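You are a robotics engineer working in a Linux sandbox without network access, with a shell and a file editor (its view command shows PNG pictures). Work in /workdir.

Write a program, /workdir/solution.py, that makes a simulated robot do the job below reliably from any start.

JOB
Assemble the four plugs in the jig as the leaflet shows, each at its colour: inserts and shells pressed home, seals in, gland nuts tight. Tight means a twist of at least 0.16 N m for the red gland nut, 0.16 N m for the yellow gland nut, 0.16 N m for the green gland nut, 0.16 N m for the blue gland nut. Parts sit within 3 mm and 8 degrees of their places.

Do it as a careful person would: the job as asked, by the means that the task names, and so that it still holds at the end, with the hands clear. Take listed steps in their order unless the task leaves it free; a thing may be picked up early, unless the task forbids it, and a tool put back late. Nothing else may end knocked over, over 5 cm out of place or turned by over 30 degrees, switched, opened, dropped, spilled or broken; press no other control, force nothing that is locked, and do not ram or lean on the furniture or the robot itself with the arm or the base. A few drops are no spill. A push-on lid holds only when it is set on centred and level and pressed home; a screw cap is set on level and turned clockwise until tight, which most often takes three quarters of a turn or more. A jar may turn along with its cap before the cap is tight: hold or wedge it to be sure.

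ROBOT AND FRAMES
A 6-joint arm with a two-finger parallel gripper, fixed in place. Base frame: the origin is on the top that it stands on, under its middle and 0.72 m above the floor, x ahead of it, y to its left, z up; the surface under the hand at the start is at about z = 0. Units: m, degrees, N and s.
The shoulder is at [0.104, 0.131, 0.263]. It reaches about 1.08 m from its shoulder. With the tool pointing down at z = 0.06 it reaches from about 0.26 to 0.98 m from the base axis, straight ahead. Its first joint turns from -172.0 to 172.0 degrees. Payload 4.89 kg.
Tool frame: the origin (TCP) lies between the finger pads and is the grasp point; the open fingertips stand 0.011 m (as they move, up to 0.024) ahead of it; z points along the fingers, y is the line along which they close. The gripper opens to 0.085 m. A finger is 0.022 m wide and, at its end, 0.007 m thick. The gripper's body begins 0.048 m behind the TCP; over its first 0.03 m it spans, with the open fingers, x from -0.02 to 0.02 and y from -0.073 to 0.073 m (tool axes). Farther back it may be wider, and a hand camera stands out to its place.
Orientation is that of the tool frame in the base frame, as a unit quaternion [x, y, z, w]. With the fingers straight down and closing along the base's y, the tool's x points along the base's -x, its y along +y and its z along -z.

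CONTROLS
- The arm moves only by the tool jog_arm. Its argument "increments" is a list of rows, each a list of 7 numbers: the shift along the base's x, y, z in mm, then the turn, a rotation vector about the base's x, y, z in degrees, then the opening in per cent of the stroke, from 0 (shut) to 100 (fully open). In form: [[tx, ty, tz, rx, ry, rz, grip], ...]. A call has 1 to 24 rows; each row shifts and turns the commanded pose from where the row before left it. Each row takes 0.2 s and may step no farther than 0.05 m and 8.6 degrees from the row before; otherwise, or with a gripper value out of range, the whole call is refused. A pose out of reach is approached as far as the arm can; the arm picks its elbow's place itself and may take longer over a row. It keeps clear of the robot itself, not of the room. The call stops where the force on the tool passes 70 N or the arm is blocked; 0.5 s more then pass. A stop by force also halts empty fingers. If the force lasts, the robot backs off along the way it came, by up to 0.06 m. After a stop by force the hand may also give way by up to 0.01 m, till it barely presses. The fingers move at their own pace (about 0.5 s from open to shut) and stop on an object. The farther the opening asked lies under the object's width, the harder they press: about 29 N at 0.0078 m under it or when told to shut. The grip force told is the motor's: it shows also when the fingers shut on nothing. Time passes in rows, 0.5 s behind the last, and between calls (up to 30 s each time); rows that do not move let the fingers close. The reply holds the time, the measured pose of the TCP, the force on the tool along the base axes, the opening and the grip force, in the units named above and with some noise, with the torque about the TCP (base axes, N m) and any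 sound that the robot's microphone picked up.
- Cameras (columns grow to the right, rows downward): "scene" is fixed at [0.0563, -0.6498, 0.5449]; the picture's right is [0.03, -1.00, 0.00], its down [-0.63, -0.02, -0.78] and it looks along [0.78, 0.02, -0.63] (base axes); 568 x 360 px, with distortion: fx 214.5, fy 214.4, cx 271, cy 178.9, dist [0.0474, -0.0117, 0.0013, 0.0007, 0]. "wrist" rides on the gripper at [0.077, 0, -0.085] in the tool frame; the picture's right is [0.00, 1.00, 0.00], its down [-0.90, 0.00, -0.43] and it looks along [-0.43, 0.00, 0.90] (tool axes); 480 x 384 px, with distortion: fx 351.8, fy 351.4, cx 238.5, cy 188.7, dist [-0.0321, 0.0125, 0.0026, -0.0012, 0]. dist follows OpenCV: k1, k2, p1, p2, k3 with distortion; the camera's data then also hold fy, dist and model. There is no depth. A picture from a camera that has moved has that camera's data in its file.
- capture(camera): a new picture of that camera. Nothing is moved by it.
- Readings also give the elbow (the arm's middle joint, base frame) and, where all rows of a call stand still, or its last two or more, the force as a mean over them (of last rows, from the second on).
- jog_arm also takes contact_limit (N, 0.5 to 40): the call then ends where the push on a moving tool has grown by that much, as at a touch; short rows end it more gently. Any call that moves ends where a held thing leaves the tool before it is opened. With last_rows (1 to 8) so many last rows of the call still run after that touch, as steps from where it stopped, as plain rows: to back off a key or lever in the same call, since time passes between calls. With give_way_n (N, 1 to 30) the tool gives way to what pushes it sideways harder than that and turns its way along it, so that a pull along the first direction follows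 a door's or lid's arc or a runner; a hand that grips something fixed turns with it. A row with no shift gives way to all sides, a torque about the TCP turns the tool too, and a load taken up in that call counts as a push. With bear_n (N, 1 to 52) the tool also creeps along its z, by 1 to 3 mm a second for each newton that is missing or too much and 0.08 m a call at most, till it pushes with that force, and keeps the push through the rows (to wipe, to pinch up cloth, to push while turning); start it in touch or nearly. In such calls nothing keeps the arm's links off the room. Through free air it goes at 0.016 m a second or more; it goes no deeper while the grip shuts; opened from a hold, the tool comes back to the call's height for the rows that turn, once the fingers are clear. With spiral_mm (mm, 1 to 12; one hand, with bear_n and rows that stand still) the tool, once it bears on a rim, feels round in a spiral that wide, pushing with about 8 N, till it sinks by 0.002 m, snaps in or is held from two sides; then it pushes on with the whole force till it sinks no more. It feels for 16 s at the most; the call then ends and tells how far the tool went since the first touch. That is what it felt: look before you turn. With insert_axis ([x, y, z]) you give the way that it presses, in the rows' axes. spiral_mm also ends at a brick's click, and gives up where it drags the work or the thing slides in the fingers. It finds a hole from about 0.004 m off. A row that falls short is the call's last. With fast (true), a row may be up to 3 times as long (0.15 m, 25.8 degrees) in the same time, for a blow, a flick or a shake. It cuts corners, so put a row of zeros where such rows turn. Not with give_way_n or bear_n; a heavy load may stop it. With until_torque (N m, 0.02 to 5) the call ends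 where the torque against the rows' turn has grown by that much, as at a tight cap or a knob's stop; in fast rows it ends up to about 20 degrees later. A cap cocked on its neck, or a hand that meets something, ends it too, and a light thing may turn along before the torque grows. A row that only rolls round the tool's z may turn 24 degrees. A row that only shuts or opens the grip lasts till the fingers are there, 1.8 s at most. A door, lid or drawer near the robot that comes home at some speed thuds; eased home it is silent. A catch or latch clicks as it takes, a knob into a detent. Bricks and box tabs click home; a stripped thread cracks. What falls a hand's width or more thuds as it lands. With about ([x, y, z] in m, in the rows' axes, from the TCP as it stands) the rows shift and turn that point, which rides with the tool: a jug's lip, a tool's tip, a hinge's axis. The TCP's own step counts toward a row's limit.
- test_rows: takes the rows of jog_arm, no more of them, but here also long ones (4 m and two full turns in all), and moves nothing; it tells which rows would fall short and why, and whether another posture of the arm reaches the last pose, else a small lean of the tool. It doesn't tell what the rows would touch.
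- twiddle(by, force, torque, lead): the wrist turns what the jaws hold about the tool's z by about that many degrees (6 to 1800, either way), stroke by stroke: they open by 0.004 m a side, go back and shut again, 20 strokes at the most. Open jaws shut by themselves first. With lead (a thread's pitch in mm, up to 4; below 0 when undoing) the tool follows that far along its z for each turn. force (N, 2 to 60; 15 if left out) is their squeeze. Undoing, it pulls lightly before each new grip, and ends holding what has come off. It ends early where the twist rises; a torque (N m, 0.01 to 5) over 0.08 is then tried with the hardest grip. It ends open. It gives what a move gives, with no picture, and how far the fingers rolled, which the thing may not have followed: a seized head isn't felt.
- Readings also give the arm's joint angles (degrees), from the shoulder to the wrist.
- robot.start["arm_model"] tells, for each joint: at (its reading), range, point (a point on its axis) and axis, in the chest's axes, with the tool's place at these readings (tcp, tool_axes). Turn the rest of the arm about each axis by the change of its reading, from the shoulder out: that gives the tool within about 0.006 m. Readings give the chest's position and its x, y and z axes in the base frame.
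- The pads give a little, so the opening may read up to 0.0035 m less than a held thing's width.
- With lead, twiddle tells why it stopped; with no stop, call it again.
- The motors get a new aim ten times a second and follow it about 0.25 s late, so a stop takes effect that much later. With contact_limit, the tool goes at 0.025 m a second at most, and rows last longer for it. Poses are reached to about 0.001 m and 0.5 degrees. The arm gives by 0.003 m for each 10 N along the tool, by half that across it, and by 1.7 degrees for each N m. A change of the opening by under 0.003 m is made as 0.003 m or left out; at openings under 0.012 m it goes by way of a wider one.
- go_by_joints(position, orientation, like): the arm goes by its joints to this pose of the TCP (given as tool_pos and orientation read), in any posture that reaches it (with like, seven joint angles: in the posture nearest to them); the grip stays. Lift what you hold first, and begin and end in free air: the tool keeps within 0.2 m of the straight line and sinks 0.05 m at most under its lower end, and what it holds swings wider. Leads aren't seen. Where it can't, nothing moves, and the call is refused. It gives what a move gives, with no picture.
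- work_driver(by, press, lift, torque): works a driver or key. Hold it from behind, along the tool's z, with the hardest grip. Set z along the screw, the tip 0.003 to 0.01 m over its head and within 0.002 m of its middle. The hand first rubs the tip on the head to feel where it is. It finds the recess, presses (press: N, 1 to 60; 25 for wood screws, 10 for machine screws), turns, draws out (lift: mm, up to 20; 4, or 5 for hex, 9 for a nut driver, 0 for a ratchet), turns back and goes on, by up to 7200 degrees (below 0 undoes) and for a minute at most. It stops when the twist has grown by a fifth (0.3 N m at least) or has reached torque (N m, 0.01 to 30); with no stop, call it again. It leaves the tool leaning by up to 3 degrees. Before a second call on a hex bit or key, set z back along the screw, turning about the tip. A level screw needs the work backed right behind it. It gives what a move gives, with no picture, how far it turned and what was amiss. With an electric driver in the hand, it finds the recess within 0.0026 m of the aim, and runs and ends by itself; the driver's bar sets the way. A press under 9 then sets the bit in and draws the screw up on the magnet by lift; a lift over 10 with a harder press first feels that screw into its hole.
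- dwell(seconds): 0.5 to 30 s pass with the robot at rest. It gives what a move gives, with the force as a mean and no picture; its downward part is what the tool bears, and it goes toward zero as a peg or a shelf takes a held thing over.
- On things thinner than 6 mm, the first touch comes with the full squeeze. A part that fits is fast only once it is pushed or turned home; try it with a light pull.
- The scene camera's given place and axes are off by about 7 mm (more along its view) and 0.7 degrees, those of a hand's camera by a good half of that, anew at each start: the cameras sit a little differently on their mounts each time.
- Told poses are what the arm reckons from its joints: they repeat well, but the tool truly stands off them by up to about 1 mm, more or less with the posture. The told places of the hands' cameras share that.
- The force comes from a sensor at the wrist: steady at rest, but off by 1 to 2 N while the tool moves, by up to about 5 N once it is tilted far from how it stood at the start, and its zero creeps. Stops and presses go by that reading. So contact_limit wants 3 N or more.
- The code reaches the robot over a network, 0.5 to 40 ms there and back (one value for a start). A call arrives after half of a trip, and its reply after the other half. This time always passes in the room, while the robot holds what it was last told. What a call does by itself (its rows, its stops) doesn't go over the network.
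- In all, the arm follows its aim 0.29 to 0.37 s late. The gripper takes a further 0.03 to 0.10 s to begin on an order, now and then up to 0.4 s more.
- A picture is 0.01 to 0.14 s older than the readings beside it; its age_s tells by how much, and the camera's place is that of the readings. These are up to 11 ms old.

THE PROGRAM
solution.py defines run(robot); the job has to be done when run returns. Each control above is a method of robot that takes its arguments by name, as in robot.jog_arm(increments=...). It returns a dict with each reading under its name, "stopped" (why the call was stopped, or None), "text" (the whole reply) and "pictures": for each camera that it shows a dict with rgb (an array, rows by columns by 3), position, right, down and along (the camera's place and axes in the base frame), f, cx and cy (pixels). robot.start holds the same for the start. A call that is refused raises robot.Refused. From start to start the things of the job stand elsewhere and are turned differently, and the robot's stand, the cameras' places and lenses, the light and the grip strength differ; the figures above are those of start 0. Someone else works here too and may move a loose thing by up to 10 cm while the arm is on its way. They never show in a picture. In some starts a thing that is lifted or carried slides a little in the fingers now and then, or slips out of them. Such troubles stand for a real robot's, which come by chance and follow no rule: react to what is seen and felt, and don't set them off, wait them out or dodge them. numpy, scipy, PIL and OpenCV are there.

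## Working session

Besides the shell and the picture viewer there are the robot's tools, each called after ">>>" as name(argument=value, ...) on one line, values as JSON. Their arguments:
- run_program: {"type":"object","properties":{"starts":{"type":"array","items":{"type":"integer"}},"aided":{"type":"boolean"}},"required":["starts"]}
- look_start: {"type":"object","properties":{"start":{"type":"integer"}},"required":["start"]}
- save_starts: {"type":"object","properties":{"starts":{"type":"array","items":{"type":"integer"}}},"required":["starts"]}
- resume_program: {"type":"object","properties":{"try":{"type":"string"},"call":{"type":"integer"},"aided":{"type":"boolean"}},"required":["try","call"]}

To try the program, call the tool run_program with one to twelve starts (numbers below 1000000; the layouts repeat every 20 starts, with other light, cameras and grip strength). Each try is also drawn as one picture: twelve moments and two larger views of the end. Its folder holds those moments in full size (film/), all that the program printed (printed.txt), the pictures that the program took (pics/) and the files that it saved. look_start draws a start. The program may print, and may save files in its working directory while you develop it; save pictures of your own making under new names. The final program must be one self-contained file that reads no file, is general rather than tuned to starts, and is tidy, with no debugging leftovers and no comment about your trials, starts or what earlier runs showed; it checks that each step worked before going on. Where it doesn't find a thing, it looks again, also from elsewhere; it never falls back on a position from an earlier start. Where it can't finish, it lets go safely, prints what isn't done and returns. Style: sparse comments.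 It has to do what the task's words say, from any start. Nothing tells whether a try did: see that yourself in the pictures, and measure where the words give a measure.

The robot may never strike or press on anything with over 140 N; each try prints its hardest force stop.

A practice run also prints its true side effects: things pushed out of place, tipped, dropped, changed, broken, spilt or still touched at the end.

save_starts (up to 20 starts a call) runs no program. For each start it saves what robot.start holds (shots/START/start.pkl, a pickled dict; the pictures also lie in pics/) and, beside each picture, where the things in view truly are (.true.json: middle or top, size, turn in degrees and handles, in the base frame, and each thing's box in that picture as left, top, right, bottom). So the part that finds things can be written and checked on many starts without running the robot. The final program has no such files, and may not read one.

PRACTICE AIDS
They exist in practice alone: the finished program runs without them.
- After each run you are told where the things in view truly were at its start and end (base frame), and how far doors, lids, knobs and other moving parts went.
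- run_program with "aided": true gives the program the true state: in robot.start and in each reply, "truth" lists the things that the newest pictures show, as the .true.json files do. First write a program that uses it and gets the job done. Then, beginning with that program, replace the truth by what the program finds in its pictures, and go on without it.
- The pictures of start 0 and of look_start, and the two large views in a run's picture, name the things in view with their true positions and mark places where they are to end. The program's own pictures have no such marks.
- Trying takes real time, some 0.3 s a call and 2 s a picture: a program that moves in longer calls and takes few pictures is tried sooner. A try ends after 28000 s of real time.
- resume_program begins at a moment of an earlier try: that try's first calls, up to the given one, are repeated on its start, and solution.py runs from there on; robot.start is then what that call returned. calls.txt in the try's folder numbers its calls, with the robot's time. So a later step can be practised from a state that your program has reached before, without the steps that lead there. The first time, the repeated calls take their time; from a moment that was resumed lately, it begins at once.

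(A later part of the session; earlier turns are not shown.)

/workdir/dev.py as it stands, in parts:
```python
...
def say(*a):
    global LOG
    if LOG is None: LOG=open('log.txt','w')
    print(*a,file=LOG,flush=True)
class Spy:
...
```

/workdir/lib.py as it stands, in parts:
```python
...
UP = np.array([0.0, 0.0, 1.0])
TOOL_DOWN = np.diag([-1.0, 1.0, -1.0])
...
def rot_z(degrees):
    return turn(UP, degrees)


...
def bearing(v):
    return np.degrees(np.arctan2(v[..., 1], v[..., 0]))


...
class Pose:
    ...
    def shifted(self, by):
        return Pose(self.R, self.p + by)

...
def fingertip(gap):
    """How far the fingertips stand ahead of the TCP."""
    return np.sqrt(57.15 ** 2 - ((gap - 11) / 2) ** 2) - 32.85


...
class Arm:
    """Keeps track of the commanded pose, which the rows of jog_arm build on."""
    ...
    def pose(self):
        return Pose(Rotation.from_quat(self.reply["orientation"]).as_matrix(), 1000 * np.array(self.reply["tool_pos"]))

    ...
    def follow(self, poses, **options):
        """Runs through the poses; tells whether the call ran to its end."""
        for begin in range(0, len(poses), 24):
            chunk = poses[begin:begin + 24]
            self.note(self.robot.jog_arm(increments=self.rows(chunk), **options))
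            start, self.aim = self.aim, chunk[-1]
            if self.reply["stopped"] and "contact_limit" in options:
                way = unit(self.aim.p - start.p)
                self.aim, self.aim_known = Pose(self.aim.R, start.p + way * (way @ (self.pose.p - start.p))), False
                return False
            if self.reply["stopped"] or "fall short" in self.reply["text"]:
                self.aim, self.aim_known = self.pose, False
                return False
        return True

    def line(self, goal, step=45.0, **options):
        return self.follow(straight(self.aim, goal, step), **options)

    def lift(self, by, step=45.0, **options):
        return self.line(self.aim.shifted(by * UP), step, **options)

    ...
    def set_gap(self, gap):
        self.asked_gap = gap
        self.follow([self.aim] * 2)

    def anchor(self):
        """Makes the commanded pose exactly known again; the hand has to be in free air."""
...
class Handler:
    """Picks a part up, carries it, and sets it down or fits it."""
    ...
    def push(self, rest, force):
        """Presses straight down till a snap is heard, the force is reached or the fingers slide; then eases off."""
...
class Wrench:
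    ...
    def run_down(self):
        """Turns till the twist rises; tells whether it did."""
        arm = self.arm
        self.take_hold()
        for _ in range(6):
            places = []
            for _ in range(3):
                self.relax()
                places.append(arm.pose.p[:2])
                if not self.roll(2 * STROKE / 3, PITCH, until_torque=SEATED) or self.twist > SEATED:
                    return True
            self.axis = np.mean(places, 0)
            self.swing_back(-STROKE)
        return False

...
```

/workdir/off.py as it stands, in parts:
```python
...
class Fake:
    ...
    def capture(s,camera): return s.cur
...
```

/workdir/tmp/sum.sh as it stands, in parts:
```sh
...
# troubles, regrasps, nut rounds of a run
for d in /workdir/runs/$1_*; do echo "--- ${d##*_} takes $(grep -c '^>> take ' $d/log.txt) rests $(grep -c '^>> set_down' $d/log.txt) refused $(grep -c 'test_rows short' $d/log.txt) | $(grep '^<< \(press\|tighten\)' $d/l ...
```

```bash
cd /workdir; f=runs/029_start20/log.txt; n=$(grep -n "<< tighten 0.00" $f | head -1 | cut -d: -f1); sed -n "$((n-16)),$((n+42))p" $f | cut -c1-165 | sed 's/stopped in row/stop/; s/contact_limit/cl/; s/until_torque/ut/'; cat > tmp/rs.py <<'EOF'
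import re,glob,sys
for f in sorted(glob.glob(f'/workdir/runs/{sys.argv[1]}_*/log.txt')):
    L=open(f).read().split('\n'); out=[]
    for i,l in enumerate(L):
        if l.startswith('>> reseat'):
            s=[]; j=i+1
            while j<len(L) and not(L[j].startswith('>> ') and not L[j].startswith('>> push')) and j<i+20:
                m=re.search(r'F \[(.*?)\].*gap ([\d.]+) ([\d.]+)',L[j])
                if m:
                    h=re.search('heard: ([a-z, ]*)',L[j])
                    if float(m[2])<40 and float(m[2])>35 or h: s.append(f"{eval(m[1])[2]:.0f}"+(f"({h[1].strip()})" if h else ''))
                    if float(m[2])<30: break
                j+=1
            out.append(' '.join(s))
    print(f.split('/')[-2],' | '.join(out))
EOF
python3 tmp/rs.py 029
```

```text
841 t=995 jog 2  [ 736.1 -368.8   94.7] F [0.6, -0.1, -0.7] T [0.03, 0.06, 0.01] gap 28.1 20.1 j6 -165.1 
842 t=996 jog 6 {'ut': 0.1} [ 736.1 -368.8   94.7] F [0.1, -0.2, -0.6] T [0.03, 0.01, 0.01] gap 28.1 20.2 j6 -55.0 
843 t=998 jog 6 {'ut': 0.1} [ 736.4 -368.7   94.6] F [0.7, 0.0, 1.8] T [0.05, 0.11, 0.01] gap 28.1 20.7 j6 55.0 
844 t=1000 jog 6 {'ut': 0.1} [ 736.6 -369.1   94.7] F [0.2, 0.2, 3.9] T [0.04, 0.11, 0.03] gap 28.1 20.2 j6 165.1 
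845 t=1002 jog 2  [ 736.5 -369.1   94.7] F [0.6, -0.4, -1.0] T [0.05, 0.08, 0.01] gap 38.0 0.2 j6 165.3 
846 t=1006 jog 17  [ 736.2 -368.9   93.3] F [0.7, -0.3, -1.0] T [0.02, 0.08, 0.02] gap 38.0 0.1 j6 -165.6 
847 t=1007 jog 2  [ 736.2 -368.9   93.4] F [0.7, -0.2, -0.8] T [0.03, 0.1, 0.0] gap 28.1 17.6 j6 -165.0 
848 t=1009 jog 6 {'ut': 0.1} [ 736.2 -368.9   93.3] F [0.1, 0.2, 1.8] T [0.05, 0.11, 0.01] gap 28.1 17.8 j6 -55.1 
849 t=1011 jog 6 {'ut': 0.1} [ 736.3 -368.8   93.3] F [0.4, 0.2, 2.2] T [0.03, 0.05, 0.01] gap 28.1 17.0 j6 55.0 
850 t=1012 jog 6 {'ut': 0.1} [ 736.6 -368.9   93.3] F [0.1, 0.4, 4.4] T [0.01, 0.06, 0.02] gap 28.1 18.0 j6 164.9 
851 t=1014 jog 2  [ 736.4 -368.8   93.3] F [0.4, -0.4, -0.6] T [0.04, 0.05, 0.02] gap 38.0 0.0 j6 165.1 
852 t=1018 jog 17  [ 736.2 -369.    91.5] F [0.6, 0.1, -1.0] T [-0.02, 0.07, 0.01] gap 38.0 0.0 j6 -165.5 
853 t=1019 jog 2  [ 736.2 -368.9   91.3] F [0.4, -0.1, -0.8] T [-0.01, 0.06, 0.03] gap 27.5 17.6 j6 -165.5 
<< run_down False
854 t=1020 jog 2  [ 736.2 -369.    91.3] F [0.3, 0.0, -1.1] T [0.01, 0.04, 0.01] gap 38.0 0.0 j6 -165.4 
855 t=1022 jog 3  [ 735.8 -368.9  119. ] F [0.3, -0.2, -1.3] T [0.03, 0.03, 0.0] gap 38.0 0.0 j6 -165.4 
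<< tighten 0.00
>> press blue gland nut 8 call 855
857 t=1023 jog 2  [ 736.2 -368.9  137.5] F [0.6, -0.4, -1.1] T [0.05, 0.08, 0.01] gap 0.0 21.1 j6 -173.6 
858 t=1024 jog 2  [ 736.2 -368.9  137.5] F [0.6, -0.3, -0.9] T [0.02, 0.07, 0.0] gap 0.0 21.0 j6 -173.6 
859 t=1026 jog 10 {'cl': 4} [ 735.9 -369.2  118.1] F [0.4, -0.2, 0.0] T [0.04, 0.05, 0.0] gap 0.0 15.8 j6 -173.6 stop 8: the force on the tool c
>> push . 8 call 859
860 t=1027 jog 1  [ 736.  -369.3  117.9] F [0.1, 0.4, 3.4] T [0.03, 0.09, 0.01] gap 0.0 16.0 j6 -173.6 
861 t=1028 jog 1  [ 736.3 -369.4  117.8] F [-0.7, 1.0, 7.1] T [0.06, 0.11, 0.01] gap 0.0 16.4 j6 -173.6 
862 t=1029 jog 1  [ 736.  -369.4  117.7] F [-0.2, 0.4, 8.9] T [0.1, 0.08, 0.01] gap 0.0 16.3 j6 -173.6 
863 t=1030 jog 2  [ 736.1 -369.4  117.9] F [0.0, 0.6, 3.7] T [0.05, 0.11, 0.01] gap 0.0 16.1 j6 -173.6 
864 t=1031 jog 2  [ 736.1 -369.1  136.7] F [0.4, -0.2, -1.2] T [0.02, 0.05, 0.0] gap 0.0 20.7 j6 -173.6 
<< press 6.92
>> tighten True call 864
866 t=1032 jog 2  [ 735.9 -369.2  130.7] F [0.1, -0.3, -0.6] T [0.03, 0.0, 0.02] gap 38.0 0.0 j6 -165.3 
867 t=1033 go_ 0  [ 736.2 -369.4  129.7] F [0.4, -0.2, -0.3] T [0.02, 0.05, 0.02] gap 38.0 0.1 j6 -164.9 
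868 t=1035 jog 3 {'cl': 5} [ 735.9 -369.4  102.5] F [0.5, -0.2, -0.4] T [0.02, 0.07, 0.01] gap 38.0 0.0 j6 -164.9 
>> reseat call 868
869 t=1036 jog 2  [ 735.9 -369.4  102.4] F [0.6, -0.4, -0.7] T [0.04, 0.07, 0.01] gap 48.1 0.0 j6 -164.9 
870 t=1038 jog 4 {'cl': 5} [ 735.8 -368.1   67.5] F [0.2, -0.3, -0.4] T [0.03, 0.03, 0.02] gap 48.1 0.1 j6 -164.8 
871 t=1040 jog 2  [ 735.9 -368.1   67.7] F [0.2, -0.1, 2.1] T [0.07, 0.04, 0.02] gap 36.7 25.3 j6 -164.9 
>> push . 26 call 871
872 t=1041 jog 1  [ 736.  -368.2   67.6] F [-1.3, 1.3, 6.2] T [0.07, 0.08, 0.01] gap 36.7 25.3 j6 -164.9 
873 t=1041 jog 1  [ 736.1 -368.2   67.6] F [-2.4, 2.1, 10.3] T [0.1, 0.12, 0.03] gap 36.7 25.5 j6 -164.9 
874 t=1042 jog 1  [ 736.  -368.1   67.5] F [-0.7, 1.2, 13.8] T [0.11, 0.09, 0.02] gap 36.7 25.5 j6 -164.9 
875 t=1043 jog 1  [ 735.6 -367.9   66.5] F [-2.0, 2.8, 16.3] T [0.14, 0.12, 0.0] gap 36.7 25.6 j6 -164.9 heard: snap
876 t=1044 jog 2  [ 735.6 -368.    66.6] F [-3.0, 4.1, 5.5] T [0.09, 0.05, 0.01] gap 36.7 25.3 j6 -164.9 
877 t=1046 jog 2  [ 735.6 -367.9   66.6] F [0.5, -0.2, -0.3] T [0.03, 0.05, 0.01] gap 48.1 0.0 j6 -164.8 
878 t=1047 jog 4  [ 735.8 -369.   102.1] F [0.7, -0.1, -1.2] T [0.01, 0.08, 0.0] gap 48.1 0.1 j6 -164.9 
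>> run_down call 878
879 t=1048 jog 2  [ 736.2 -368.8  102.5] F [0.9, -0.2, -0.9] T [0.07, 0.04, 0.0] gap 28.1 20.3 j6 -164.9 
880 t=1050 jog 6 {'ut': 0.1} [ 736.1 -368.6  101.9] F [0.6, -0.2, -0.8] T [0.05, 0.07, 0.03] gap 28.1 20.1 j6 -55.0 
881 t=1052 jog 6 {'ut': 0.1} [ 736.2 -368.4  101.3] F [2.2, 2.4, -0.9] T [0.04, 0.08, 0.03] gap 28.1 19.8 j6 54.7 
882 t=1053 jog 1  [ 736.2 -368.3  101.3] F [1.2, 0.9, -0.9] T [0.03, 0.08, 0.01] gap 28.1 20.4 j6 54.7 
883 t=1055 jog 6 {'ut': 0.1} [ 736.1 -368.6  100.5] F [0.7, -0.5, 0.0] T [0.04, 0.03, 0.03] gap 28.1 20.3 j6 164.8 
884 t=1056 jog 2  [ 736.1 -368.6  100.5] F [0.2, -0.4, -0.6] T [0.05, 0.03, 0.01] gap 38.0 0.0 j6 164.8 
885 t=1060 jog 17  [ 736.  -368.7  100.2] F [0.6, -0.5, -0.9] T [0.07, 0.07, 0.02] gap 38.0 0.0 j6 -165.1 
886 t=1061 jog 2  [ 736.  -368.6  100.3] F [0.6, -0.5, -0.5] T [0.08, 0.07, 0.03] gap 28.1 20.4 j6 -165.2 
887 t=1063 jog 6 {'ut': 0.1} [ 736.3 -368.7   99.7] F [0.9, -0.1, -0.7] T [0.03, 0.09, 0.03] gap 28.1 19.9 j6 -55.0 
888 t=1065 jog 6 {'ut': 0.1} [ 736.  -368.5   98.8] F [0.8, -0.2, -0.6] T [0.03, 0.07, 0.03] gap 28.1 20.2 j6 55.1 
889 t=1066 jog 6 {'ut': 0.1} [ 736.1 -368.8   98.4] F [0.7, -0.1, -0.7] T [-0.02, 0.08, 0.04] gap 28.1 19.7 j6 165.0 
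890 t=1068 jog 2  [ 736.1 -368.8   98.4] F [0.8, 0.1, -0.5] T [-0.02, 0.1, 0.02] gap 38.0 0.1 j6 164.9 
891 t=1072 jog 17  [ 736.1 -368.9   98.1] F [0.8, -0.3, -0.7] T [0.04, 0.1, 0.0] gap 38.0 0.0 j6 -165.2 
892 t=1073 jog 2  [ 736.1 -368.9   98.4] F [0.8, -0.2, -0.5] T [0.03, 0.09, 0.0] gap 28.1 20.3 j6 -165.1 
029_start20 0 5 11 16 19(snap) 3 | 0 4 9 13 14 14 4 | 2 6 10 14 16(snap) 6
029_start21 -0(snap) 1 5 10 18(snap) 3 | -0 6 11 16 21(snap) 0 | -0(snap) 0 10 12 21 26 0
029_start22 1 6 11 15 18(snap) 6 | 2 6 10 14 16(snap) 6
029_start25 2 5 8 13 17 19(snap) 7
029_start27 0 5 9 15 19(snap) 3
029_start28 0(snap) 1 5 9 15 19 22 22 22 22 7
029_start29 -0 4 9 14 16(snap) 2 | 0 4 8 14 15 16(snap) 4 | -1(snap) 0 4 8 14 15 17 16 6
029_start33 1 5 9 16 19(snap) 3
029_start36 1(snap, snap) 2 6 10 18 22 22 22 23 6 | 1 6 10 14 18(snap) 6
029_start37 1 7 10 14 18(snap) 5
```

```bash
cd /workdir; cat > solution.py <<'EOF'
import sys; sys.path.insert(0,'/workdir')
from lib import *
from dev import *
def run(robot):
    spy=Spy(robot)
    st=dict(robot.start); st['pictures']=spy.capture(camera='wrist')['pictures']; spy.start=st
    arm=Arm(spy); arm.asked_gap=48
    h=Handler.__new__(Handler); h.arm=arm; arm.popped=1
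    R0=rot_z(bearing(arm.pose.R[:,1])-90)@TOOL_DOWN; xy=np.array([736.,-368.9,0])
    arm.aim=Pose(R0,xy+130*UP); arm.anchor(); arm.set_gap(38); arm.lift(-28,10)
    for k,(off,gap) in enumerate([(0,31),(1,31),(-1,31),(0,33),(1,33),(-1,33),(0.5,30)]):
        back=arm.aim; s0=arm.snaps; p0=arm.popped
        arm.set_gap(gap); rest=arm.load
        arm.line(Pose(R0,xy+off*R0[:,1]+(67+fingertip(gap))*UP),10,contact_limit=5)
        hit=not arm.lift(-9,2,contact_limit=4); z=arm.pose.p[2]-fingertip(gap)
        h.push(rest,26)
        arm.line(back,10)
        print(k,off,gap,'hit',hit,round(z,1),'popped',p0,'->',arm.popped,'snaps',arm.snaps-s0)
        arm.set_gap(22)
        for d in (1.5,2.5,3.5):
            arm.line(back.shifted(d*rot_z(k*50)[:,0]),1); arm.line(back,1)
            if arm.popped: break
        arm.set_gap(38)
EOF
```

```text
(no output)
```

>>> resume_program(try="029_start20", call=816, aided=true)

```text
start 20: the program ran to its end; ended at 1065 s after 106 calls; force stops 0; side effects: none; picture: runs/030_start20/film.png
truly, at the start (base frame, m): cord seal middle [0.838, -0.253, 0.009], turned -131.0 degrees; cord seal middle [0.917, -0.316, 0.009], turned 80.0 degrees; cord seal middle [0.83, -0.384, 0.009], turned 130.0 degrees; cord seal middle [0.869, -0.375, 0.009], turned -60.0 degrees; red pin insert middle [0.418, -0.058, 0.022], turned -82.0 degrees; red plug shell middle [0.803, -0.563, 0.022], turned 108.0 degrees; red gland nut middle [0.494, 0.03, 0.011], turned 43.0 degrees; yellow pin insert middle [0.409, -0.248, 0.027], turned -7.0 degrees; yellow plug shell middle [0.975, -0.437, 0.022], turned -49.0 degrees; yellow gland nut middle [0.637, -0.04, 0.011], turned -178.0 degrees; green pin insert middle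 [0.483, -0.19, 0.027], turned -7.0 degrees; green plug shell middle [0.695, -0.454, 0.022], turned 45.0 degrees; green gland nut middle [0.539, -0.106, 0.011], turned 154.0 degrees; blue pin insert middle [0.475, -0.256, 0.027], turned -7.0 degrees; blue plug shell middle [0.826, -0.306, 0.022], turned -145.0 degrees; blue gland nut middle [0.6, 0.09, 0.011], turned -105.0 degrees
truly, at the end (base frame, m): cord seal middle [0.737, -0.368, 0.076], turned 51.0 degrees; cord seal middle [0.684, -0.316, 0.076], turned -32.0 degrees; red plug shell middle [0.579, -0.211, 0.053], turned 167.0 degrees; red gland nut middle [0.579, -0.211, 0.077], turned 28.0 degrees; yellow plug shell middle [0.631, -0.264, 0.052], turned -65.0 degrees; yellow gland nut middle [0.631, -0.264, 0.077], turned 168.0 degrees; green pin insert middle [0.684, -0.316, 0.029], turned -46.0 degrees; green plug shell middle [0.684, -0.316, 0.053], turned 60.0 degrees; green gland nut middle [0.684, -0.316, 0.077], turned 126.0 degrees; blue pin insert middle [0.736, -0.368, 0.029], turned -45.0 degrees; blue plug shell middle [0.737, -0.368, 0.053], turned -125.0 degrees; blue gland nut middle [0.737, -0.368, 0.084], turned 161.0 degrees; plug leaflet middle [0.872, -0.077, 0.133], turned -44.0 degrees; slotted block middle [0.446, -0.219, 0.012], turned -7.0 degrees
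0 0 31 hit True 61.1 popped 1 -> 2 snaps 1
1 1 31 hit True 60.7 popped 0 -> 1 snaps 0
2 -1 31 hit True 61.6 popped 1 -> 1 snaps 1
3 0 33 hit True 60.6 popped 1 -> 1 snaps 1
4 1 33 hit True 61.7 popped 1 -> 1 snaps 1
5 -1 33 hit True 60.4 popped 1 -> 1 snaps 1
6 0.5 30 hit True 62.2 popped 1 -> 2 snaps 1
```

```bash
cd /workdir; sed -n 5,62p runs/030_start20/log.txt | cut -c1-150 | sed 's/stopped in row.*//; s/contact_limit/cl/; s/j6 [-0-9.]*//'
```

```text
5 t=948 jog 2  [ 735.8 -369.5  102. ] F [0.1, -0.1, -0.4] T [0.01, 0.01, 0.02] gap 30.8 0.1  
6 t=949 jog 2 {'cl': 5} [ 736.3 -368.5   90.4] F [0.2, 0.1, -0.3] T [-0.01, 0.02, 0.02] gap 30.8 0.1  
7 t=951 jog 5 {'cl': 4} [ 736.2 -369.    84.5] F [0.3, -0.1, 0.4] T [0.03, 0.05, 0.02] gap 31.1 0.7  
8 t=952 jog 1  [ 736.4 -369.1   84.3] F [-0.1, 0.3, 3.5] T [0.02, 0.07, 0.02] gap 31.1 0.3  
9 t=952 jog 1  [ 736.6 -369.3   84. ] F [-0.9, 0.9, 7.4] T [0.04, 0.07, 0.01] gap 31.7 1.1  
10 t=953 jog 1  [ 736.5 -369.4   83.6] F [-0.2, 0.9, 11.0] T [0.03, 0.07, 0.02] gap 32.0 1.5  
11 t=954 jog 1  [ 736.7 -369.7   83.2] F [-0.5, 1.0, 14.3] T [0.06, 0.07, 0.03] gap 32.4 2.1  
12 t=955 jog 1  [ 736.5 -368.9   82.2] F [-2.2, 3.0, 17.3] T [0.07, 0.2, -0.01] gap 32.4 17.7  heard: snap
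13 t=957 jog 2  [ 736.6 -368.9   81.2] F [-0.8, 0.8, 4.6] T [0.03, 0.08, 0.01] gap 33.7 16.0  
14 t=958 jog 3  [ 736.3 -368.6   93.3] F [0.1, -0.1, -0.7] T [0.02, 0.0, 0.02] gap 30.8 0.1  heard: pop, pop / 
15 t=960 jog 2  [ 736.6 -368.3   93.4] F [0.2, 0.4, -0.4] T [-0.01, -0.03, 0.01] gap 28.1 19.9  heard: snap, snap
16 t=962 jog 9  [ 736.4 -368.4  101.6] F [0.5, -0.3, -1.1] T [0.01, 0.06, 0.0] gap 28.1 20.0  
17 t=963 jog 2  [ 735.6 -368.2  101.5] F [0.5, -0.3, -0.9] T [0.04, 0.06, 0.0] gap 28.1 19.8  
18 t=965 jog 3  [ 738.  -368.2  101.7] F [0.1, -0.1, -1.0] T [0.01, 0.0, 0.01] gap 28.1 20.1  
19 t=966 jog 3  [ 735.5 -368.3  102.3] F [0.7, -0.4, -1.0] T [0.06, 0.08, 0.02] gap 28.1 20.4  
20 t=967 jog 4  [ 738.7 -368.8  102.4] F [0.3, -0.4, -1.2] T [0.04, 0.04, 0.0] gap 28.1 20.4  
21 t=969 jog 4  [ 735.5 -368.3  101.9] F [0.7, -0.3, -0.9] T [0.05, 0.1, 0.01] gap 28.1 20.4  
22 t=970 jog 2  [ 735.5 -368.3  101.8] F [0.7, -0.1, -1.0] T [0.02, 0.09, 0.01] gap 38.0 0.0  
23 t=971 jog 2  [ 735.5 -368.3  101.8] F [0.7, -0.3, -1.0] T [0.05, 0.09, 0.0] gap 31.1 0.0  
24 t=972 jog 2 {'cl': 5} [ 734.7 -368.7   90.6] F [1.7, 0.3, 0.0] T [0.01, 0.04, 0.01] gap 31.1 0.8  
25 t=974 jog 5 {'cl': 4} [ 735.2 -368.9   84.1] F [1.1, 0.3, -0.1] T [0.02, 0.04, 0.02] gap 31.1 1.3  
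26 t=975 jog 1  [ 735.1 -369.2   83.8] F [1.9, 0.2, 2.8] T [0.07, -0.02, 0.01] gap 31.7 0.9  
27 t=976 jog 1  [ 735.6 -368.7   83.3] F [0.6, 1.3, 6.4] T [0.09, -0.02, 0.03] gap 31.7 1.1  
28 t=976 jog 1  [ 735.9 -368.5   82.8] F [0.9, 1.6, 9.8] T [0.14, -0.11, 0.04] gap 31.7 1.9  
29 t=978 jog 1  [ 733.9 -367.4   73.5] F [0.2, 0.3, -1.3] T [-0.04, 0.03, 0.02] gap 40.0 0.0  
30 t=979 jog 2  [ 735.2 -367.    74.3] F [2.8, 4.0, -0.6] T [0.21, -0.07, -0.01] gap 36.7 20.0  heard: pop
31 t=980 jog 3  [ 735.2 -368.9  101.5] F [0.8, 0.1, -1.5] T [-0.02, 0.1, 0.0] gap 36.7 19.8  
32 t=981 jog 2  [ 735.5 -368.5  102.5] F [0.7, 0.0, -1.7] T [-0.01, 0.09, 0.0] gap 36.7 25.7  
33 t=982 jog 2  [ 736.1 -367.1  101.8] F [0.4, -0.3, -1.3] T [0.05, 0.03, 0.01] gap 36.7 25.6  
34 t=983 jog 2  [ 735.2 -368.8  101.6] F [0.6, -0.1, -1.2] T [0.01, 0.08, 0.01] gap 36.7 26.0  
35 t=985 jog 2  [ 735.2 -368.8  101.6] F [0.5, -0.1, -1.0] T [0.0, 0.05, 0.01] gap 38.0 0.1  
36 t=986 jog 2  [ 735.2 -368.8  101.5] F [0.4, 0.0, -0.9] T [-0.01, 0.04, 0.0] gap 31.1 0.0  
37 t=987 jog 2 {'cl': 5} [ 735.8 -367.9   90.7] F [0.6, -0.3, -0.7] T [0.04, 0.07, 0.01] gap 31.1 0.1  
38 t=989 jog 5 {'cl': 4} [ 736.2 -368.1   85. ] F [0.9, -0.2, 0.1] T [0.06, 0.08, 0.0] gap 31.1 0.2  
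39 t=990 jog 1  [ 736.5 -368.1   84.6] F [0.7, 0.2, 2.8] T [0.09, 0.03, 0.01] gap 31.1 0.5  
40 t=990 jog 1  [ 736.9 -368.    84.3] F [-0.1, 0.7, 7.0] T [0.07, 0.13, 0.0] gap 31.7 1.5  
41 t=991 jog 1  [ 736.8 -368.    84. ] F [0.1, 0.6, 10.9] T [0.08, 0.08, 0.01] gap 32.0 1.9  
42 t=992 jog 1  [ 737.  -368.4   83.6] F [-0.2, 1.0, 14.4] T [0.06, 0.12, 0.01] gap 32.4 2.2  
43 t=994 jog 1  [ 736.8 -368.3   82.4] F [-1.6, 1.7, 15.0] T [0.1, 0.12, 0.01] gap 32.4 17.3  heard: snap
44 t=995 jog 2  [ 736.3 -367.7   80.8] F [0.4, 0.0, 2.1] T [0.05, 0.05, 0.02] gap 34.4 16.5  
45 t=996 jog 3  [ 735.8 -368.8  100.5] F [0.2, -0.1, -1.1] T [0.01, 0.02, 0.0] gap 30.8 0.0  heard: pop / 
46 t=997 jog 2  [ 735.7 -368.7  100. ] F [0.6, 0.0, -1.1] T [0.01, 0.07, 0.01] gap 28.1 20.0  
47 t=998 jog 3  [ 736.  -368.   101.5] F [-0.2, -1.2, -1.4] T [-0.11, 0.08, 0.03] gap 28.1 20.2  
48 t=999 jog 2  [ 735.7 -367.9  102.1] F [-0.1, -0.9, -1.8] T [-0.05, 0.06, 0.02] gap 28.1 20.3  
49 t=1000 jog 2  [ 735.8 -367.9  102.1] F [0.5, -0.1, -1.3] T [0.01, 0.06, 0.01] gap 38.0 0.2  
50 t=1002 jog 2  [ 735.8 -368.   102. ] F [0.4, -0.1, -1.4] T [0.01, 0.04, 0.01] gap 33.1 0.2  
51 t=1003 jog 2 {'cl': 5} [ 735.9 -368.3   90.5] F [0.6, 0.1, -0.4] T [-0.01, 0.08, 0.01] gap 33.1 0.0  
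52 t=1004 jog 5 {'cl': 4} [ 736.2 -368.    83.8] F [0.3, 0.0, -0.6] T [0.02, 0.01, 0.02] gap 33.1 0.1  
53 t=1005 jog 1  [ 736.3 -368.7   83. ] F [1.5, 1.2, 1.8] T [0.07, -0.07, 0.01] gap 33.7 1.7  
54 t=1007 jog 1  [ 736.6 -368.8   81.8] F [0.1, 0.7, 4.1] T [0.07, 0.05, 0.0] gap 34.4 25.6  
55 t=1008 jog 1  [ 736.4 -368.8   81.7] F [0.9, 0.8, 7.5] T [0.04, 0.03, 0.01] gap 34.4 25.3  
56 t=1008 jog 1  [ 736.6 -368.6   81.6] F [-0.5, 0.4, 13.3] T [0.01, 0.15, 0.01] gap 34.4 25.4  
57 t=1009 jog 1  [ 736.7 -368.5   81.1] F [-0.4, 2.6, 16.3] T [0.12, 0.18, 0.0] gap 34.0 24.8  heard: snap
58 t=1010 jog 2  [ 736.5 -368.    76.8] F [3.4, 0.1, -0.9] T [-0.01, 0.0, -0.02] gap 36.7 17.9  
59 t=1011 jog 3  [ 736.  -368.6  101.9] F [0.4, -0.3, -1.8] T [0.04, 0.05, -0.01] gap 36.7 18.0  heard: pop
60 t=1012 jog 2  [ 735.6 -369.5  101.6] F [0.3, -0.3, -1.9] T [0.04, 0.04, 0.0] gap 36.7 25.5  
61 t=1013 jog 2  [ 735.  -368.   102.4] F [0.5, -0.2, -1.8] T [0.02, 0.07, 0.0] gap 36.7 25.3  
62 t=1014 jog 2  [ 736.2 -368.5  102.2] F [0.4, 0.0, -1.4] T [0.0, 0.04, 0.0] gap 36.7 25.5  
```

```bash
cd /workdir; cat > solution.py <<'EOF'
import sys; sys.path.insert(0,'/workdir')
from lib import *
from dev import *
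def run(robot):
    spy=Spy(robot)
    st=dict(robot.start); st['pictures']=spy.capture(camera='wrist')['pictures']; spy.start=st
    arm=Arm(spy); arm.asked_gap=48
    h=Handler.__new__(Handler); h.arm=arm; arm.popped=1
    R0=rot_z(bearing(arm.pose.R[:,1])-90)@TOOL_DOWN; xy=np.array([736.,-368.9,0])
    arm.aim=Pose(R0,xy+130*UP); arm.anchor(); arm.set_gap(38); arm.lift(-28,10)
    for k,(off,gap) in enumerate([(0,31),(1,31),(-1,31),(0,31),(0.7,31),(-0.7,31),(0,31),(0,31)]):
        back=arm.aim; s0=arm.snaps; p0=arm.popped; say('-----',k)
        arm.set_gap(gap); rest=arm.load
        arm.line(Pose(R0,xy+off*R0[:,1]+(66+fingertip(gap))*UP),10,contact_limit=5)
        hit=not arm.lift(-7,2,contact_limit=4); z=arm.pose.p[2]-fingertip(gap)
        arm.set_gap(23); g=arm.gap
        h.push(rest,26)
        arm.set_gap(38)
        arm.line(back,10)
        print(k,off,gap,'hit',hit,round(z,1),round(g,1),'popped',p0,'->',arm.popped,'snaps',arm.snaps-s0)
        arm.set_gap(22)
        if k in (2,4): arm.follow([Pose(back.R@rot_z(a),back.p-a/180*UP) for a in range(20,321,20)]); arm.set_gap(38); arm.follow([Pose(back.R@rot_z(a),back.p-1.8*UP) for a in range(300,-1,-20)]); back=arm.aim; arm.set_gap(22)
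        for d in (1.5,2.5,3.5):
            arm.line(back.shifted(d*rot_z(k*50)[:,0]),1); arm.line(back,1)
            if arm.popped: break
        arm.set_gap(38)
EOF
```

```text
(no output)
```

>>> resume_program(try="029_start20", call=816, aided=true)

```text
start 20: the program ran to its end; ended at 1131 s after 160 calls; force stops 1, the hardest at 70 N; side effects: none; picture: runs/031_start20/film.png
truly, at the start (base frame, m): cord seal middle [0.838, -0.253, 0.009], turned -131.0 degrees; cord seal middle [0.917, -0.316, 0.009], turned 80.0 degrees; cord seal middle [0.83, -0.384, 0.009], turned 130.0 degrees; cord seal middle [0.869, -0.375, 0.009], turned -60.0 degrees; red pin insert middle [0.418, -0.058, 0.022], turned -82.0 degrees; red plug shell middle [0.803, -0.563, 0.022], turned 108.0 degrees; red gland nut middle [0.494, 0.03, 0.011], turned 43.0 degrees; yellow pin insert middle [0.409, -0.248, 0.027], turned -7.0 degrees; yellow plug shell middle [0.975, -0.437, 0.022], turned -49.0 degrees; yellow gland nut middle [0.637, -0.04, 0.011], turned -178.0 degrees; green pin insert middle [0.483, -0.19, 0.027], turned -7.0 degrees; green plug shell middle [0.695, -0.454, 0.022], turned 45.0 degrees; green gland nut middle [0.539, -0.106, 0.011], turned 154.0 degrees; blue pin insert middle [0.475, -0.256, 0.027], turned -7.0 degrees; blue plug shell middle [0.826, -0.306, 0.022], turned -145.0 degrees; blue gland nut middle [0.6, 0.09, 0.011], turned -105.0 degrees
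truly, at the end (base frame, m): cord seal middle [0.736, -0.368, 0.075], turned 50.0 degrees; red plug shell middle [0.579, -0.211, 0.053], turned 167.0 degrees; red gland nut middle [0.579, -0.211, 0.077], turned 28.0 degrees; yellow plug shell middle [0.631, -0.264, 0.052], turned -65.0 degrees; yellow gland nut middle [0.631, -0.264, 0.077], turned 168.0 degrees; green pin insert middle [0.684, -0.316, 0.029], turned -46.0 degrees; green plug shell middle [0.684, -0.316, 0.053], turned 60.0 degrees; green gland nut middle [0.684, -0.316, 0.077], turned 126.0 degrees; blue pin insert middle [0.736, -0.368, 0.029], turned -46.0 degrees; blue plug shell middle [0.736, -0.368, 0.052], turned -129.0 degrees; blue gland nut middle [0.736, -0.368, 0.079], turned -120.0 degrees; plug leaflet middle [0.872, -0.077, 0.133], turned -44.0 degrees; slotted block middle [0.446, -0.219, 0.012], turned -7.0 degrees
0 0 31 hit True 61.2 27.5 popped 1 -> 0 snaps 1
1 1 31 hit True 61.9 27.5 popped 1 -> 0 snaps 1
2 -1 31 hit True 60.2 27.5 popped 0 -> 0 snaps 0
3 0 31 hit False 59.9 27.2 popped 0 -> 0 snaps 0
4 0.7 31 hit False 60.3 26.8 popped 0 -> 0 snaps 0
5 -0.7 31 hit False 60.0 27.5 popped 1 -> 1 snaps 0
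6 0 31 hit True 59.6 27.5 popped 1 -> 1 snaps 1
7 0 31 hit True 60.0 27.5 popped 1 -> 0 snaps 1
```

```bash
cd /workdir; sed -n 4,70p runs/031_start20/log.txt | cut -c1-150 | sed 's/stopped in row.*//; s/contact_limit/cl/; s/j6 [-0-9.]*//; s/T \[[^]]*\]//'
```

```text
4 t=947 jog 3  [ 735.6 -369.3  101.9] F [0.2, -0.4, -0.4]  gap 38.0 0.1  
----- 0
5 t=948 jog 2  [ 735.6 -369.3  101.7] F [0.3, -0.2, -0.4]  gap 30.8 0.1  
6 t=949 jog 2 {'cl': 5} [ 735.7 -369.6   89.9] F [0.0, 0.3, -0.3]  gap 30.8 0.1  
7 t=951 jog 4 {'cl': 4} [ 736.1 -369.3   84.6] F [0.2, -0.3, 0.4]  gap 31.1 0.3  
8 t=952 jog 2  [ 736.1 -369.1   86. ] F [1.0, -0.1, 3.0]  gap 27.5 17.4  
9 t=953 jog 1  [ 736.3 -369.3   85.9] F [-1.0, 1.1, 7.6]  gap 27.5 18.0  
10 t=954 jog 1  [ 736.4 -369.1   85.9] F [-0.7, -0.6, 10.7]  gap 27.5 17.5  
11 t=955 jog 1  [ 736.5 -369.3   85.8] F [-0.9, 1.1, 14.9]  gap 27.5 17.6  
12 t=956 jog 1  [ 736.7 -369.1   85. ] F [-2.0, 2.8, 17.8]  gap 27.5 17.7  heard: snap
13 t=956 jog 2  [ 736.7 -369.    85. ] F [1.5, 0.0, 5.5]  gap 27.5 17.2  
14 t=958 jog 2  [ 736.7 -369.    85. ] F [0.1, -0.3, -0.6]  gap 38.0 0.2  
15 t=959 jog 2  [ 735.6 -368.9  101.7] F [0.2, 0.0, -0.8]  gap 38.0 0.1  
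16 t=960 jog 2  [ 735.7 -368.8  101.8] F [0.7, 0.0, -0.8]  gap 28.1 20.3  
17 t=961 jog 2  [ 736.5 -368.8  101.6] F [-2.2, 1.8, -0.3]  gap 28.1 20.3  
18 t=962 jog 2  [ 736.4 -368.8  101.5] F [0.0, 0.4, -0.9]  gap 28.1 19.7  
19 t=964 jog 3  [ 738.7 -369.   103. ] F [-1.4, 0.6, 2.7]  gap 28.1 20.1  heard: pop
20 t=965 jog 3  [ 736.3 -369.1  102.7] F [0.9, 0.2, 1.3]  gap 28.1 20.2  
21 t=966 jog 2  [ 736.2 -369.1  101.8] F [0.6, -0.2, -0.6]  gap 38.0 0.0  
----- 1
22 t=968 jog 2  [ 736.2 -369.1  101.8] F [0.5, -0.2, -0.8]  gap 31.1 0.0  
23 t=969 jog 2 {'cl': 5} [ 735.4 -369.9   89.2] F [0.5, -0.2, -0.8]  gap 31.1 0.0  
24 t=970 jog 4 {'cl': 4} [ 735.6 -369.7   85.3] F [0.4, -0.5, 0.2]  gap 31.1 0.1  
25 t=972 jog 2  [ 735.6 -369.2   86.3] F [2.9, 0.1, 1.6]  gap 27.5 17.7  
26 t=973 jog 1  [ 736.  -369.4   86.1] F [0.7, 0.9, 5.9]  gap 27.5 17.9  
27 t=973 jog 1  [ 736.2 -369.4   85.7] F [0.1, 1.6, 10.1]  gap 27.5 17.4  
28 t=974 jog 1  [ 736.3 -369.2   85.5] F [-0.3, 0.1, 13.2]  gap 27.5 17.8  
29 t=975 jog 1  [ 736.5 -369.3   84.9] F [0.3, 2.3, 16.4]  gap 27.5 18.1  heard: snap
30 t=976 jog 2  [ 736.3 -369.3   85. ] F [4.5, 1.4, 4.2]  gap 27.5 17.6  
31 t=978 jog 2  [ 736.4 -369.2   85.3] F [0.7, 0.0, -0.8]  gap 37.6 0.1  
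32 t=979 jog 2  [ 735.9 -369.2  101.9] F [0.4, -0.2, -1.1]  gap 37.6 0.2  
33 t=980 jog 2  [ 735.9 -369.2  101.9] F [0.4, -0.3, -1.0]  gap 28.1 20.4  
34 t=981 jog 2  [ 736.2 -368.3  102. ] F [0.1, -1.1, -1.0]  gap 28.1 19.9  
35 t=982 jog 2  [ 736.  -369.   102.2] F [0.6, -0.1, -0.9]  gap 28.1 20.4  
36 t=984 jog 3  [ 736.7 -368.2  102.1] F [-1.2, -2.4, -0.7]  gap 28.1 20.1  
37 t=985 jog 3  [ 736.5 -369.1  101.9] F [0.6, 0.0, -0.6]  gap 28.1 20.2  
38 t=986 jog 4  [ 736.8 -368.1  102.1] F [-4.0, -3.0, -0.5]  gap 28.1 19.9  
39 t=988 jog 4  [ 736.3 -369.   102.2] F [0.5, -0.1, -0.6]  gap 28.1 20.0  
40 t=989 jog 2  [ 736.3 -369.   102.1] F [0.3, -0.1, -0.9]  gap 38.0 0.0  
----- 2
41 t=990 jog 2  [ 736.3 -369.1  102.1] F [0.5, -0.1, -0.9]  gap 31.1 0.1  
42 t=991 jog 2 {'cl': 5} [ 736.9 -368.2   89.2] F [0.3, -0.3, -0.4]  gap 31.1 0.1  
43 t=993 jog 4 {'cl': 4} [ 736.5 -368.6   83.6] F [0.0, -0.6, 0.5]  gap 31.1 0.0  
44 t=994 jog 2  [ 736.6 -368.6   85.1] F [-1.2, -1.3, 3.4]  gap 27.5 18.0  
45 t=995 jog 1  [ 736.6 -368.8   85.1] F [-1.6, 1.2, 7.5]  gap 27.5 17.6  
46 t=996 jog 1  [ 736.5 -368.7   85. ] F [-0.2, 1.1, 10.8]  gap 27.5 17.5  
47 t=997 jog 1  [ 736.5 -368.8   85. ] F [-1.1, 1.7, 14.9]  gap 27.5 17.6  
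48 t=998 jog 1  [ 736.4 -368.6   85. ] F [-0.4, -0.5, 18.0]  gap 27.5 17.9  
49 t=998 jog 1  [ 736.4 -368.7   85. ] F [-0.7, 1.8, 22.2]  gap 27.5 18.5  
50 t=999 jog 1  [ 736.5 -368.7   84.9] F [-2.4, 1.1, 25.9]  gap 27.5 17.1  
51 t=1000 jog 2  [ 736.6 -368.7   84.9] F [-3.0, -0.1, 9.6]  gap 27.5 17.8  
52 t=1002 jog 2  [ 736.4 -368.7   84.8] F [0.8, -0.1, -1.3]  gap 37.6 0.0  
53 t=1003 jog 3  [ 736.1 -368.7  101.6] F [0.1, -0.4, -1.5]  gap 37.6 0.2  
54 t=1004 jog 2  [ 736.6 -368.9  102.5] F [0.1, -0.4, -1.2]  gap 28.1 20.6  
55 t=1008 jog 16  [ 736.2 -368.4   99.9] F [1.3, 0.3, -0.6]  gap 28.1 19.7  
56 t=1010 jog 2  [ 736.1 -369.1  100.1] F [0.9, -0.1, -0.6]  gap 38.0 0.3  
57 t=1013 jog 16  [ 736.  -369.1  100.4] F [0.2, -0.3, -0.7]  gap 38.0 0.1  
58 t=1014 jog 2  [ 736.3 -368.8  100.6] F [0.7, -0.1, -0.6]  gap 27.5 17.2  
59 t=1016 jog 2  [ 736.  -368.7  100.9] F [3.0, -3.5, -0.9]  gap 27.2 17.1  
60 t=1017 jog 2  [ 736.1 -368.8  100.9] F [0.8, -0.9, -0.9]  gap 27.2 17.4  
61 t=1018 jog 3  [ 736.1 -368.5  100.9] F [2.5, -6.1, -0.9]  gap 27.2 17.6  
62 t=1019 jog 3  [ 736.1 -368.8  100.9] F [1.0, -1.6, -0.9]  gap 27.2 18.0  
63 t=1020 jog 4  [ 735.2 -367.1  100.9] F [1.4, -3.9, -1.1]  gap 27.2 16.6  heard: pop
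64 t=1022 jog 4  [ 735.8 -368.6  100.8] F [0.3, 0.7, -1.0]  gap 27.2 17.1  
65 t=1023 jog 2  [ 735.8 -368.6  100.8] F [0.4, 0.1, -0.8]  gap 38.3 0.0  heard: snap
----- 3
66 t=1024 jog 2  [ 735.8 -368.6  100.7] F [0.4, 0.0, -1.0]  gap 31.7 0.0  
```

```bash
cd /workdir; n=$(grep -n -- "----- 4" runs/031_start20/log.txt | cut -d: -f1); sed -n "$((n+12)),\$p" runs/031_start20/log.txt | cut -c1-190 | sed 's/: the force on the tool changed.*//; s/contact_limit/cl/; s/j6 [-0-9.]*//; s/T \[[^]]*\]//' | head -48
```

```text
95 t=1055 jog 2  [ 736.  -368.9   85.2] F [1.0, -0.4, -0.8]  gap 38.3 0.1  
96 t=1056 jog 3  [ 736.3 -369.1   99.5] F [0.6, -0.4, -1.1]  gap 38.3 0.0  
97 t=1058 jog 2  [ 736.4 -369.1   99.6] F [0.8, -0.2, -1.1]  gap 27.2 17.7  
98 t=1062 jog 16  [ 736.3 -369.    97.8] F [1.0, -0.4, -0.9]  gap 27.2 17.6  
99 t=1063 jog 2  [ 736.3 -369.    97.8] F [0.8, -0.3, -0.9]  gap 38.3 0.0  
100 t=1067 jog 16  [ 736.2 -369.3   98.2] F [0.7, 0.1, -0.7]  gap 38.3 0.1  
101 t=1068 jog 2  [ 736.3 -369.2   98.3] F [0.8, -0.1, -0.7]  gap 27.5 19.6  
102 t=1069 jog 2  [ 736.  -369.2   98.3] F [4.6, 0.8, -0.8]  gap 27.5 19.9  
103 t=1070 jog 2  [ 736.2 -369.2   98.3] F [1.3, 0.0, -0.7]  gap 27.5 20.0  
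104 t=1071 jog 3  [ 735.  -369.4   98.8] F [4.7, 1.7, -0.7]  gap 27.5 20.3  heard: pop
105 t=1072 jog 3  [ 736.4 -369.5   98.6] F [0.6, 0.2, -0.7]  gap 27.5 19.8  heard: pop
106 t=1074 jog 2  [ 736.4 -369.5   98.5] F [0.5, -0.3, -0.9]  gap 38.0 0.0  heard: snap
----- 5
107 t=1075 jog 2  [ 736.4 -369.5   98.5] F [0.6, -0.1, -0.7]  gap 31.1 0.0  
108 t=1076 jog 1 {'cl': 5} [ 736.8 -368.7   89.3] F [0.7, 0.0, -0.3]  gap 31.1 0.0  
109 t=1077 jog 4 {'cl': 4} [ 736.6 -368.8   83.4] F [0.6, -0.1, 1.9]  gap 31.1 0.7  
110 t=1078 jog 2  [ 736.3 -369.1   84.7] F [-1.2, 0.8, 6.6]  gap 27.5 17.2  
111 t=1079 jog 1  [ 736.3 -369.    84.7] F [1.0, 0.2, 9.8]  gap 27.5 18.5  
112 t=1080 jog 1  [ 736.3 -369.    84.7] F [0.0, 1.1, 13.7]  gap 27.5 17.5  
113 t=1081 jog 1  [ 736.3 -369.    84.7] F [-2.2, -0.3, 17.5]  gap 27.5 17.4  
114 t=1082 jog 1  [ 736.3 -369.1   84.7] F [-2.7, 2.3, 21.9]  gap 27.5 17.3  
115 t=1083 jog 1  [ 736.2 -369.1   84.6] F [-1.0, 1.9, 25.0]  gap 27.5 17.8  
116 t=1083 jog 1  [ 736.3 -369.    84.6] F [-2.2, 0.3, 26.6]  gap 27.5 17.7  
117 t=1084 jog 2  [ 736.4 -369.1   84.7] F [-2.2, 1.4, 10.5]  gap 27.5 17.5  
118 t=1086 jog 2  [ 736.3 -369.1   84.7] F [0.7, -0.4, -0.6]  gap 38.0 0.1  
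119 t=1087 jog 2  [ 735.8 -368.5   97.9] F [0.2, 0.3, -1.2]  gap 38.0 0.1  
120 t=1088 jog 2  [ 736.  -368.5   98.4] F [0.5, 0.0, -1.2]  gap 27.5 17.4  
121 t=1089 jog 2  [ 735.4 -369.3   98.1] F [1.4, 2.2, -1.1]  gap 27.5 18.2  
122 t=1090 jog 2  [ 735.6 -369.1   98.1] F [1.1, 1.0, -1.3]  gap 27.5 17.5  
123 t=1092 jog 2  [ 735.5 -369.1   98. ] F [0.5, 0.1, -1.4]  gap 38.0 0.1  
----- 6
124 t=1093 jog 2  [ 735.5 -369.1   98. ] F [0.4, -0.1, -1.4]  gap 31.1 0.1  
125 t=1094 jog 1 {'cl': 5} [ 735.9 -369.3   89.5] F [0.3, 0.1, -0.3]  gap 31.1 0.0  
126 t=1096 jog 4 {'cl': 4} [ 736.2 -369.1   83. ] F [0.6, -0.2, 0.5]  gap 31.1 0.5  stopped in row 4
127 t=1096 jog 2  [ 736.6 -369.2   85.1] F [0.4, 1.0, 2.5]  gap 27.5 18.0  heard: pop / stops so far: 1, the hardest at 70 N / stopped in row 1: the force on th
128 t=1097 jog 1  [ 736.6 -369.2   85.1] F [-0.8, 1.7, 6.1]  gap 27.5 18.0  stops so far: 1, the hardest at 70 N
129 t=1098 jog 1  [ 736.6 -369.2   85.1] F [1.2, 0.8, 9.5]  gap 27.5 17.6  stops so far: 1, the hardest at 70 N
130 t=1099 jog 1  [ 736.6 -369.1   85.1] F [-0.7, -0.6, 13.2]  gap 27.5 18.3  stops so far: 1, the hardest at 70 N
131 t=1100 jog 1  [ 736.6 -369.1   85.4] F [-2.3, 3.3, 19.5]  gap 27.5 17.2  heard: snap / stops so far: 1, the hardest at 70 N
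132 t=1100 jog 1  [ 736.6 -369.    85.4] F [-4.2, 2.1, 23.1]  gap 27.5 17.4  stops so far: 1, the hardest at 70 N
133 t=1101 jog 1  [ 736.6 -369.    85.3] F [-1.9, 1.1, 24.6]  gap 27.5 17.2  stops so far: 1, the hardest at 70 N
134 t=1102 jog 1  [ 736.4 -369.    85.3] F [0.1, 0.3, 25.6]  gap 27.5 17.5  stops so far: 1, the hardest at 70 N
135 t=1103 jog 2  [ 736.7 -369.2   85.4] F [-2.0, 2.2, 10.1]  gap 27.5 18.4  stops so far: 1, the hardest at 70 N
136 t=1105 jog 2  [ 736.6 -369.1   85.4] F [0.6, -0.1, -0.9]  gap 37.6 0.0  stops so far: 1, the hardest at 70 N
137 t=1106 jog 2  [ 735.7 -368.6   97.7] F [0.5, 0.0, -1.1]  gap 37.6 0.1  stops so far: 1, the hardest at 70 N
138 t=1107 jog 2  [ 735.8 -368.6   97.9] F [0.7, -0.3, -1.0]  gap 27.5 17.5  stops so far: 1, the hardest at 70 N
139 t=1108 jog 2  [ 736.5 -369.3   98. ] F [0.5, 2.5, -0.6]  gap 27.5 17.9  stops so far: 1, the hardest at 70 N
140 t=1109 jog 2  [ 735.4 -369.    97.9] F [1.1, 0.4, -0.9]  gap 27.5 18.1  stops so far: 1, the hardest at 70 N
```

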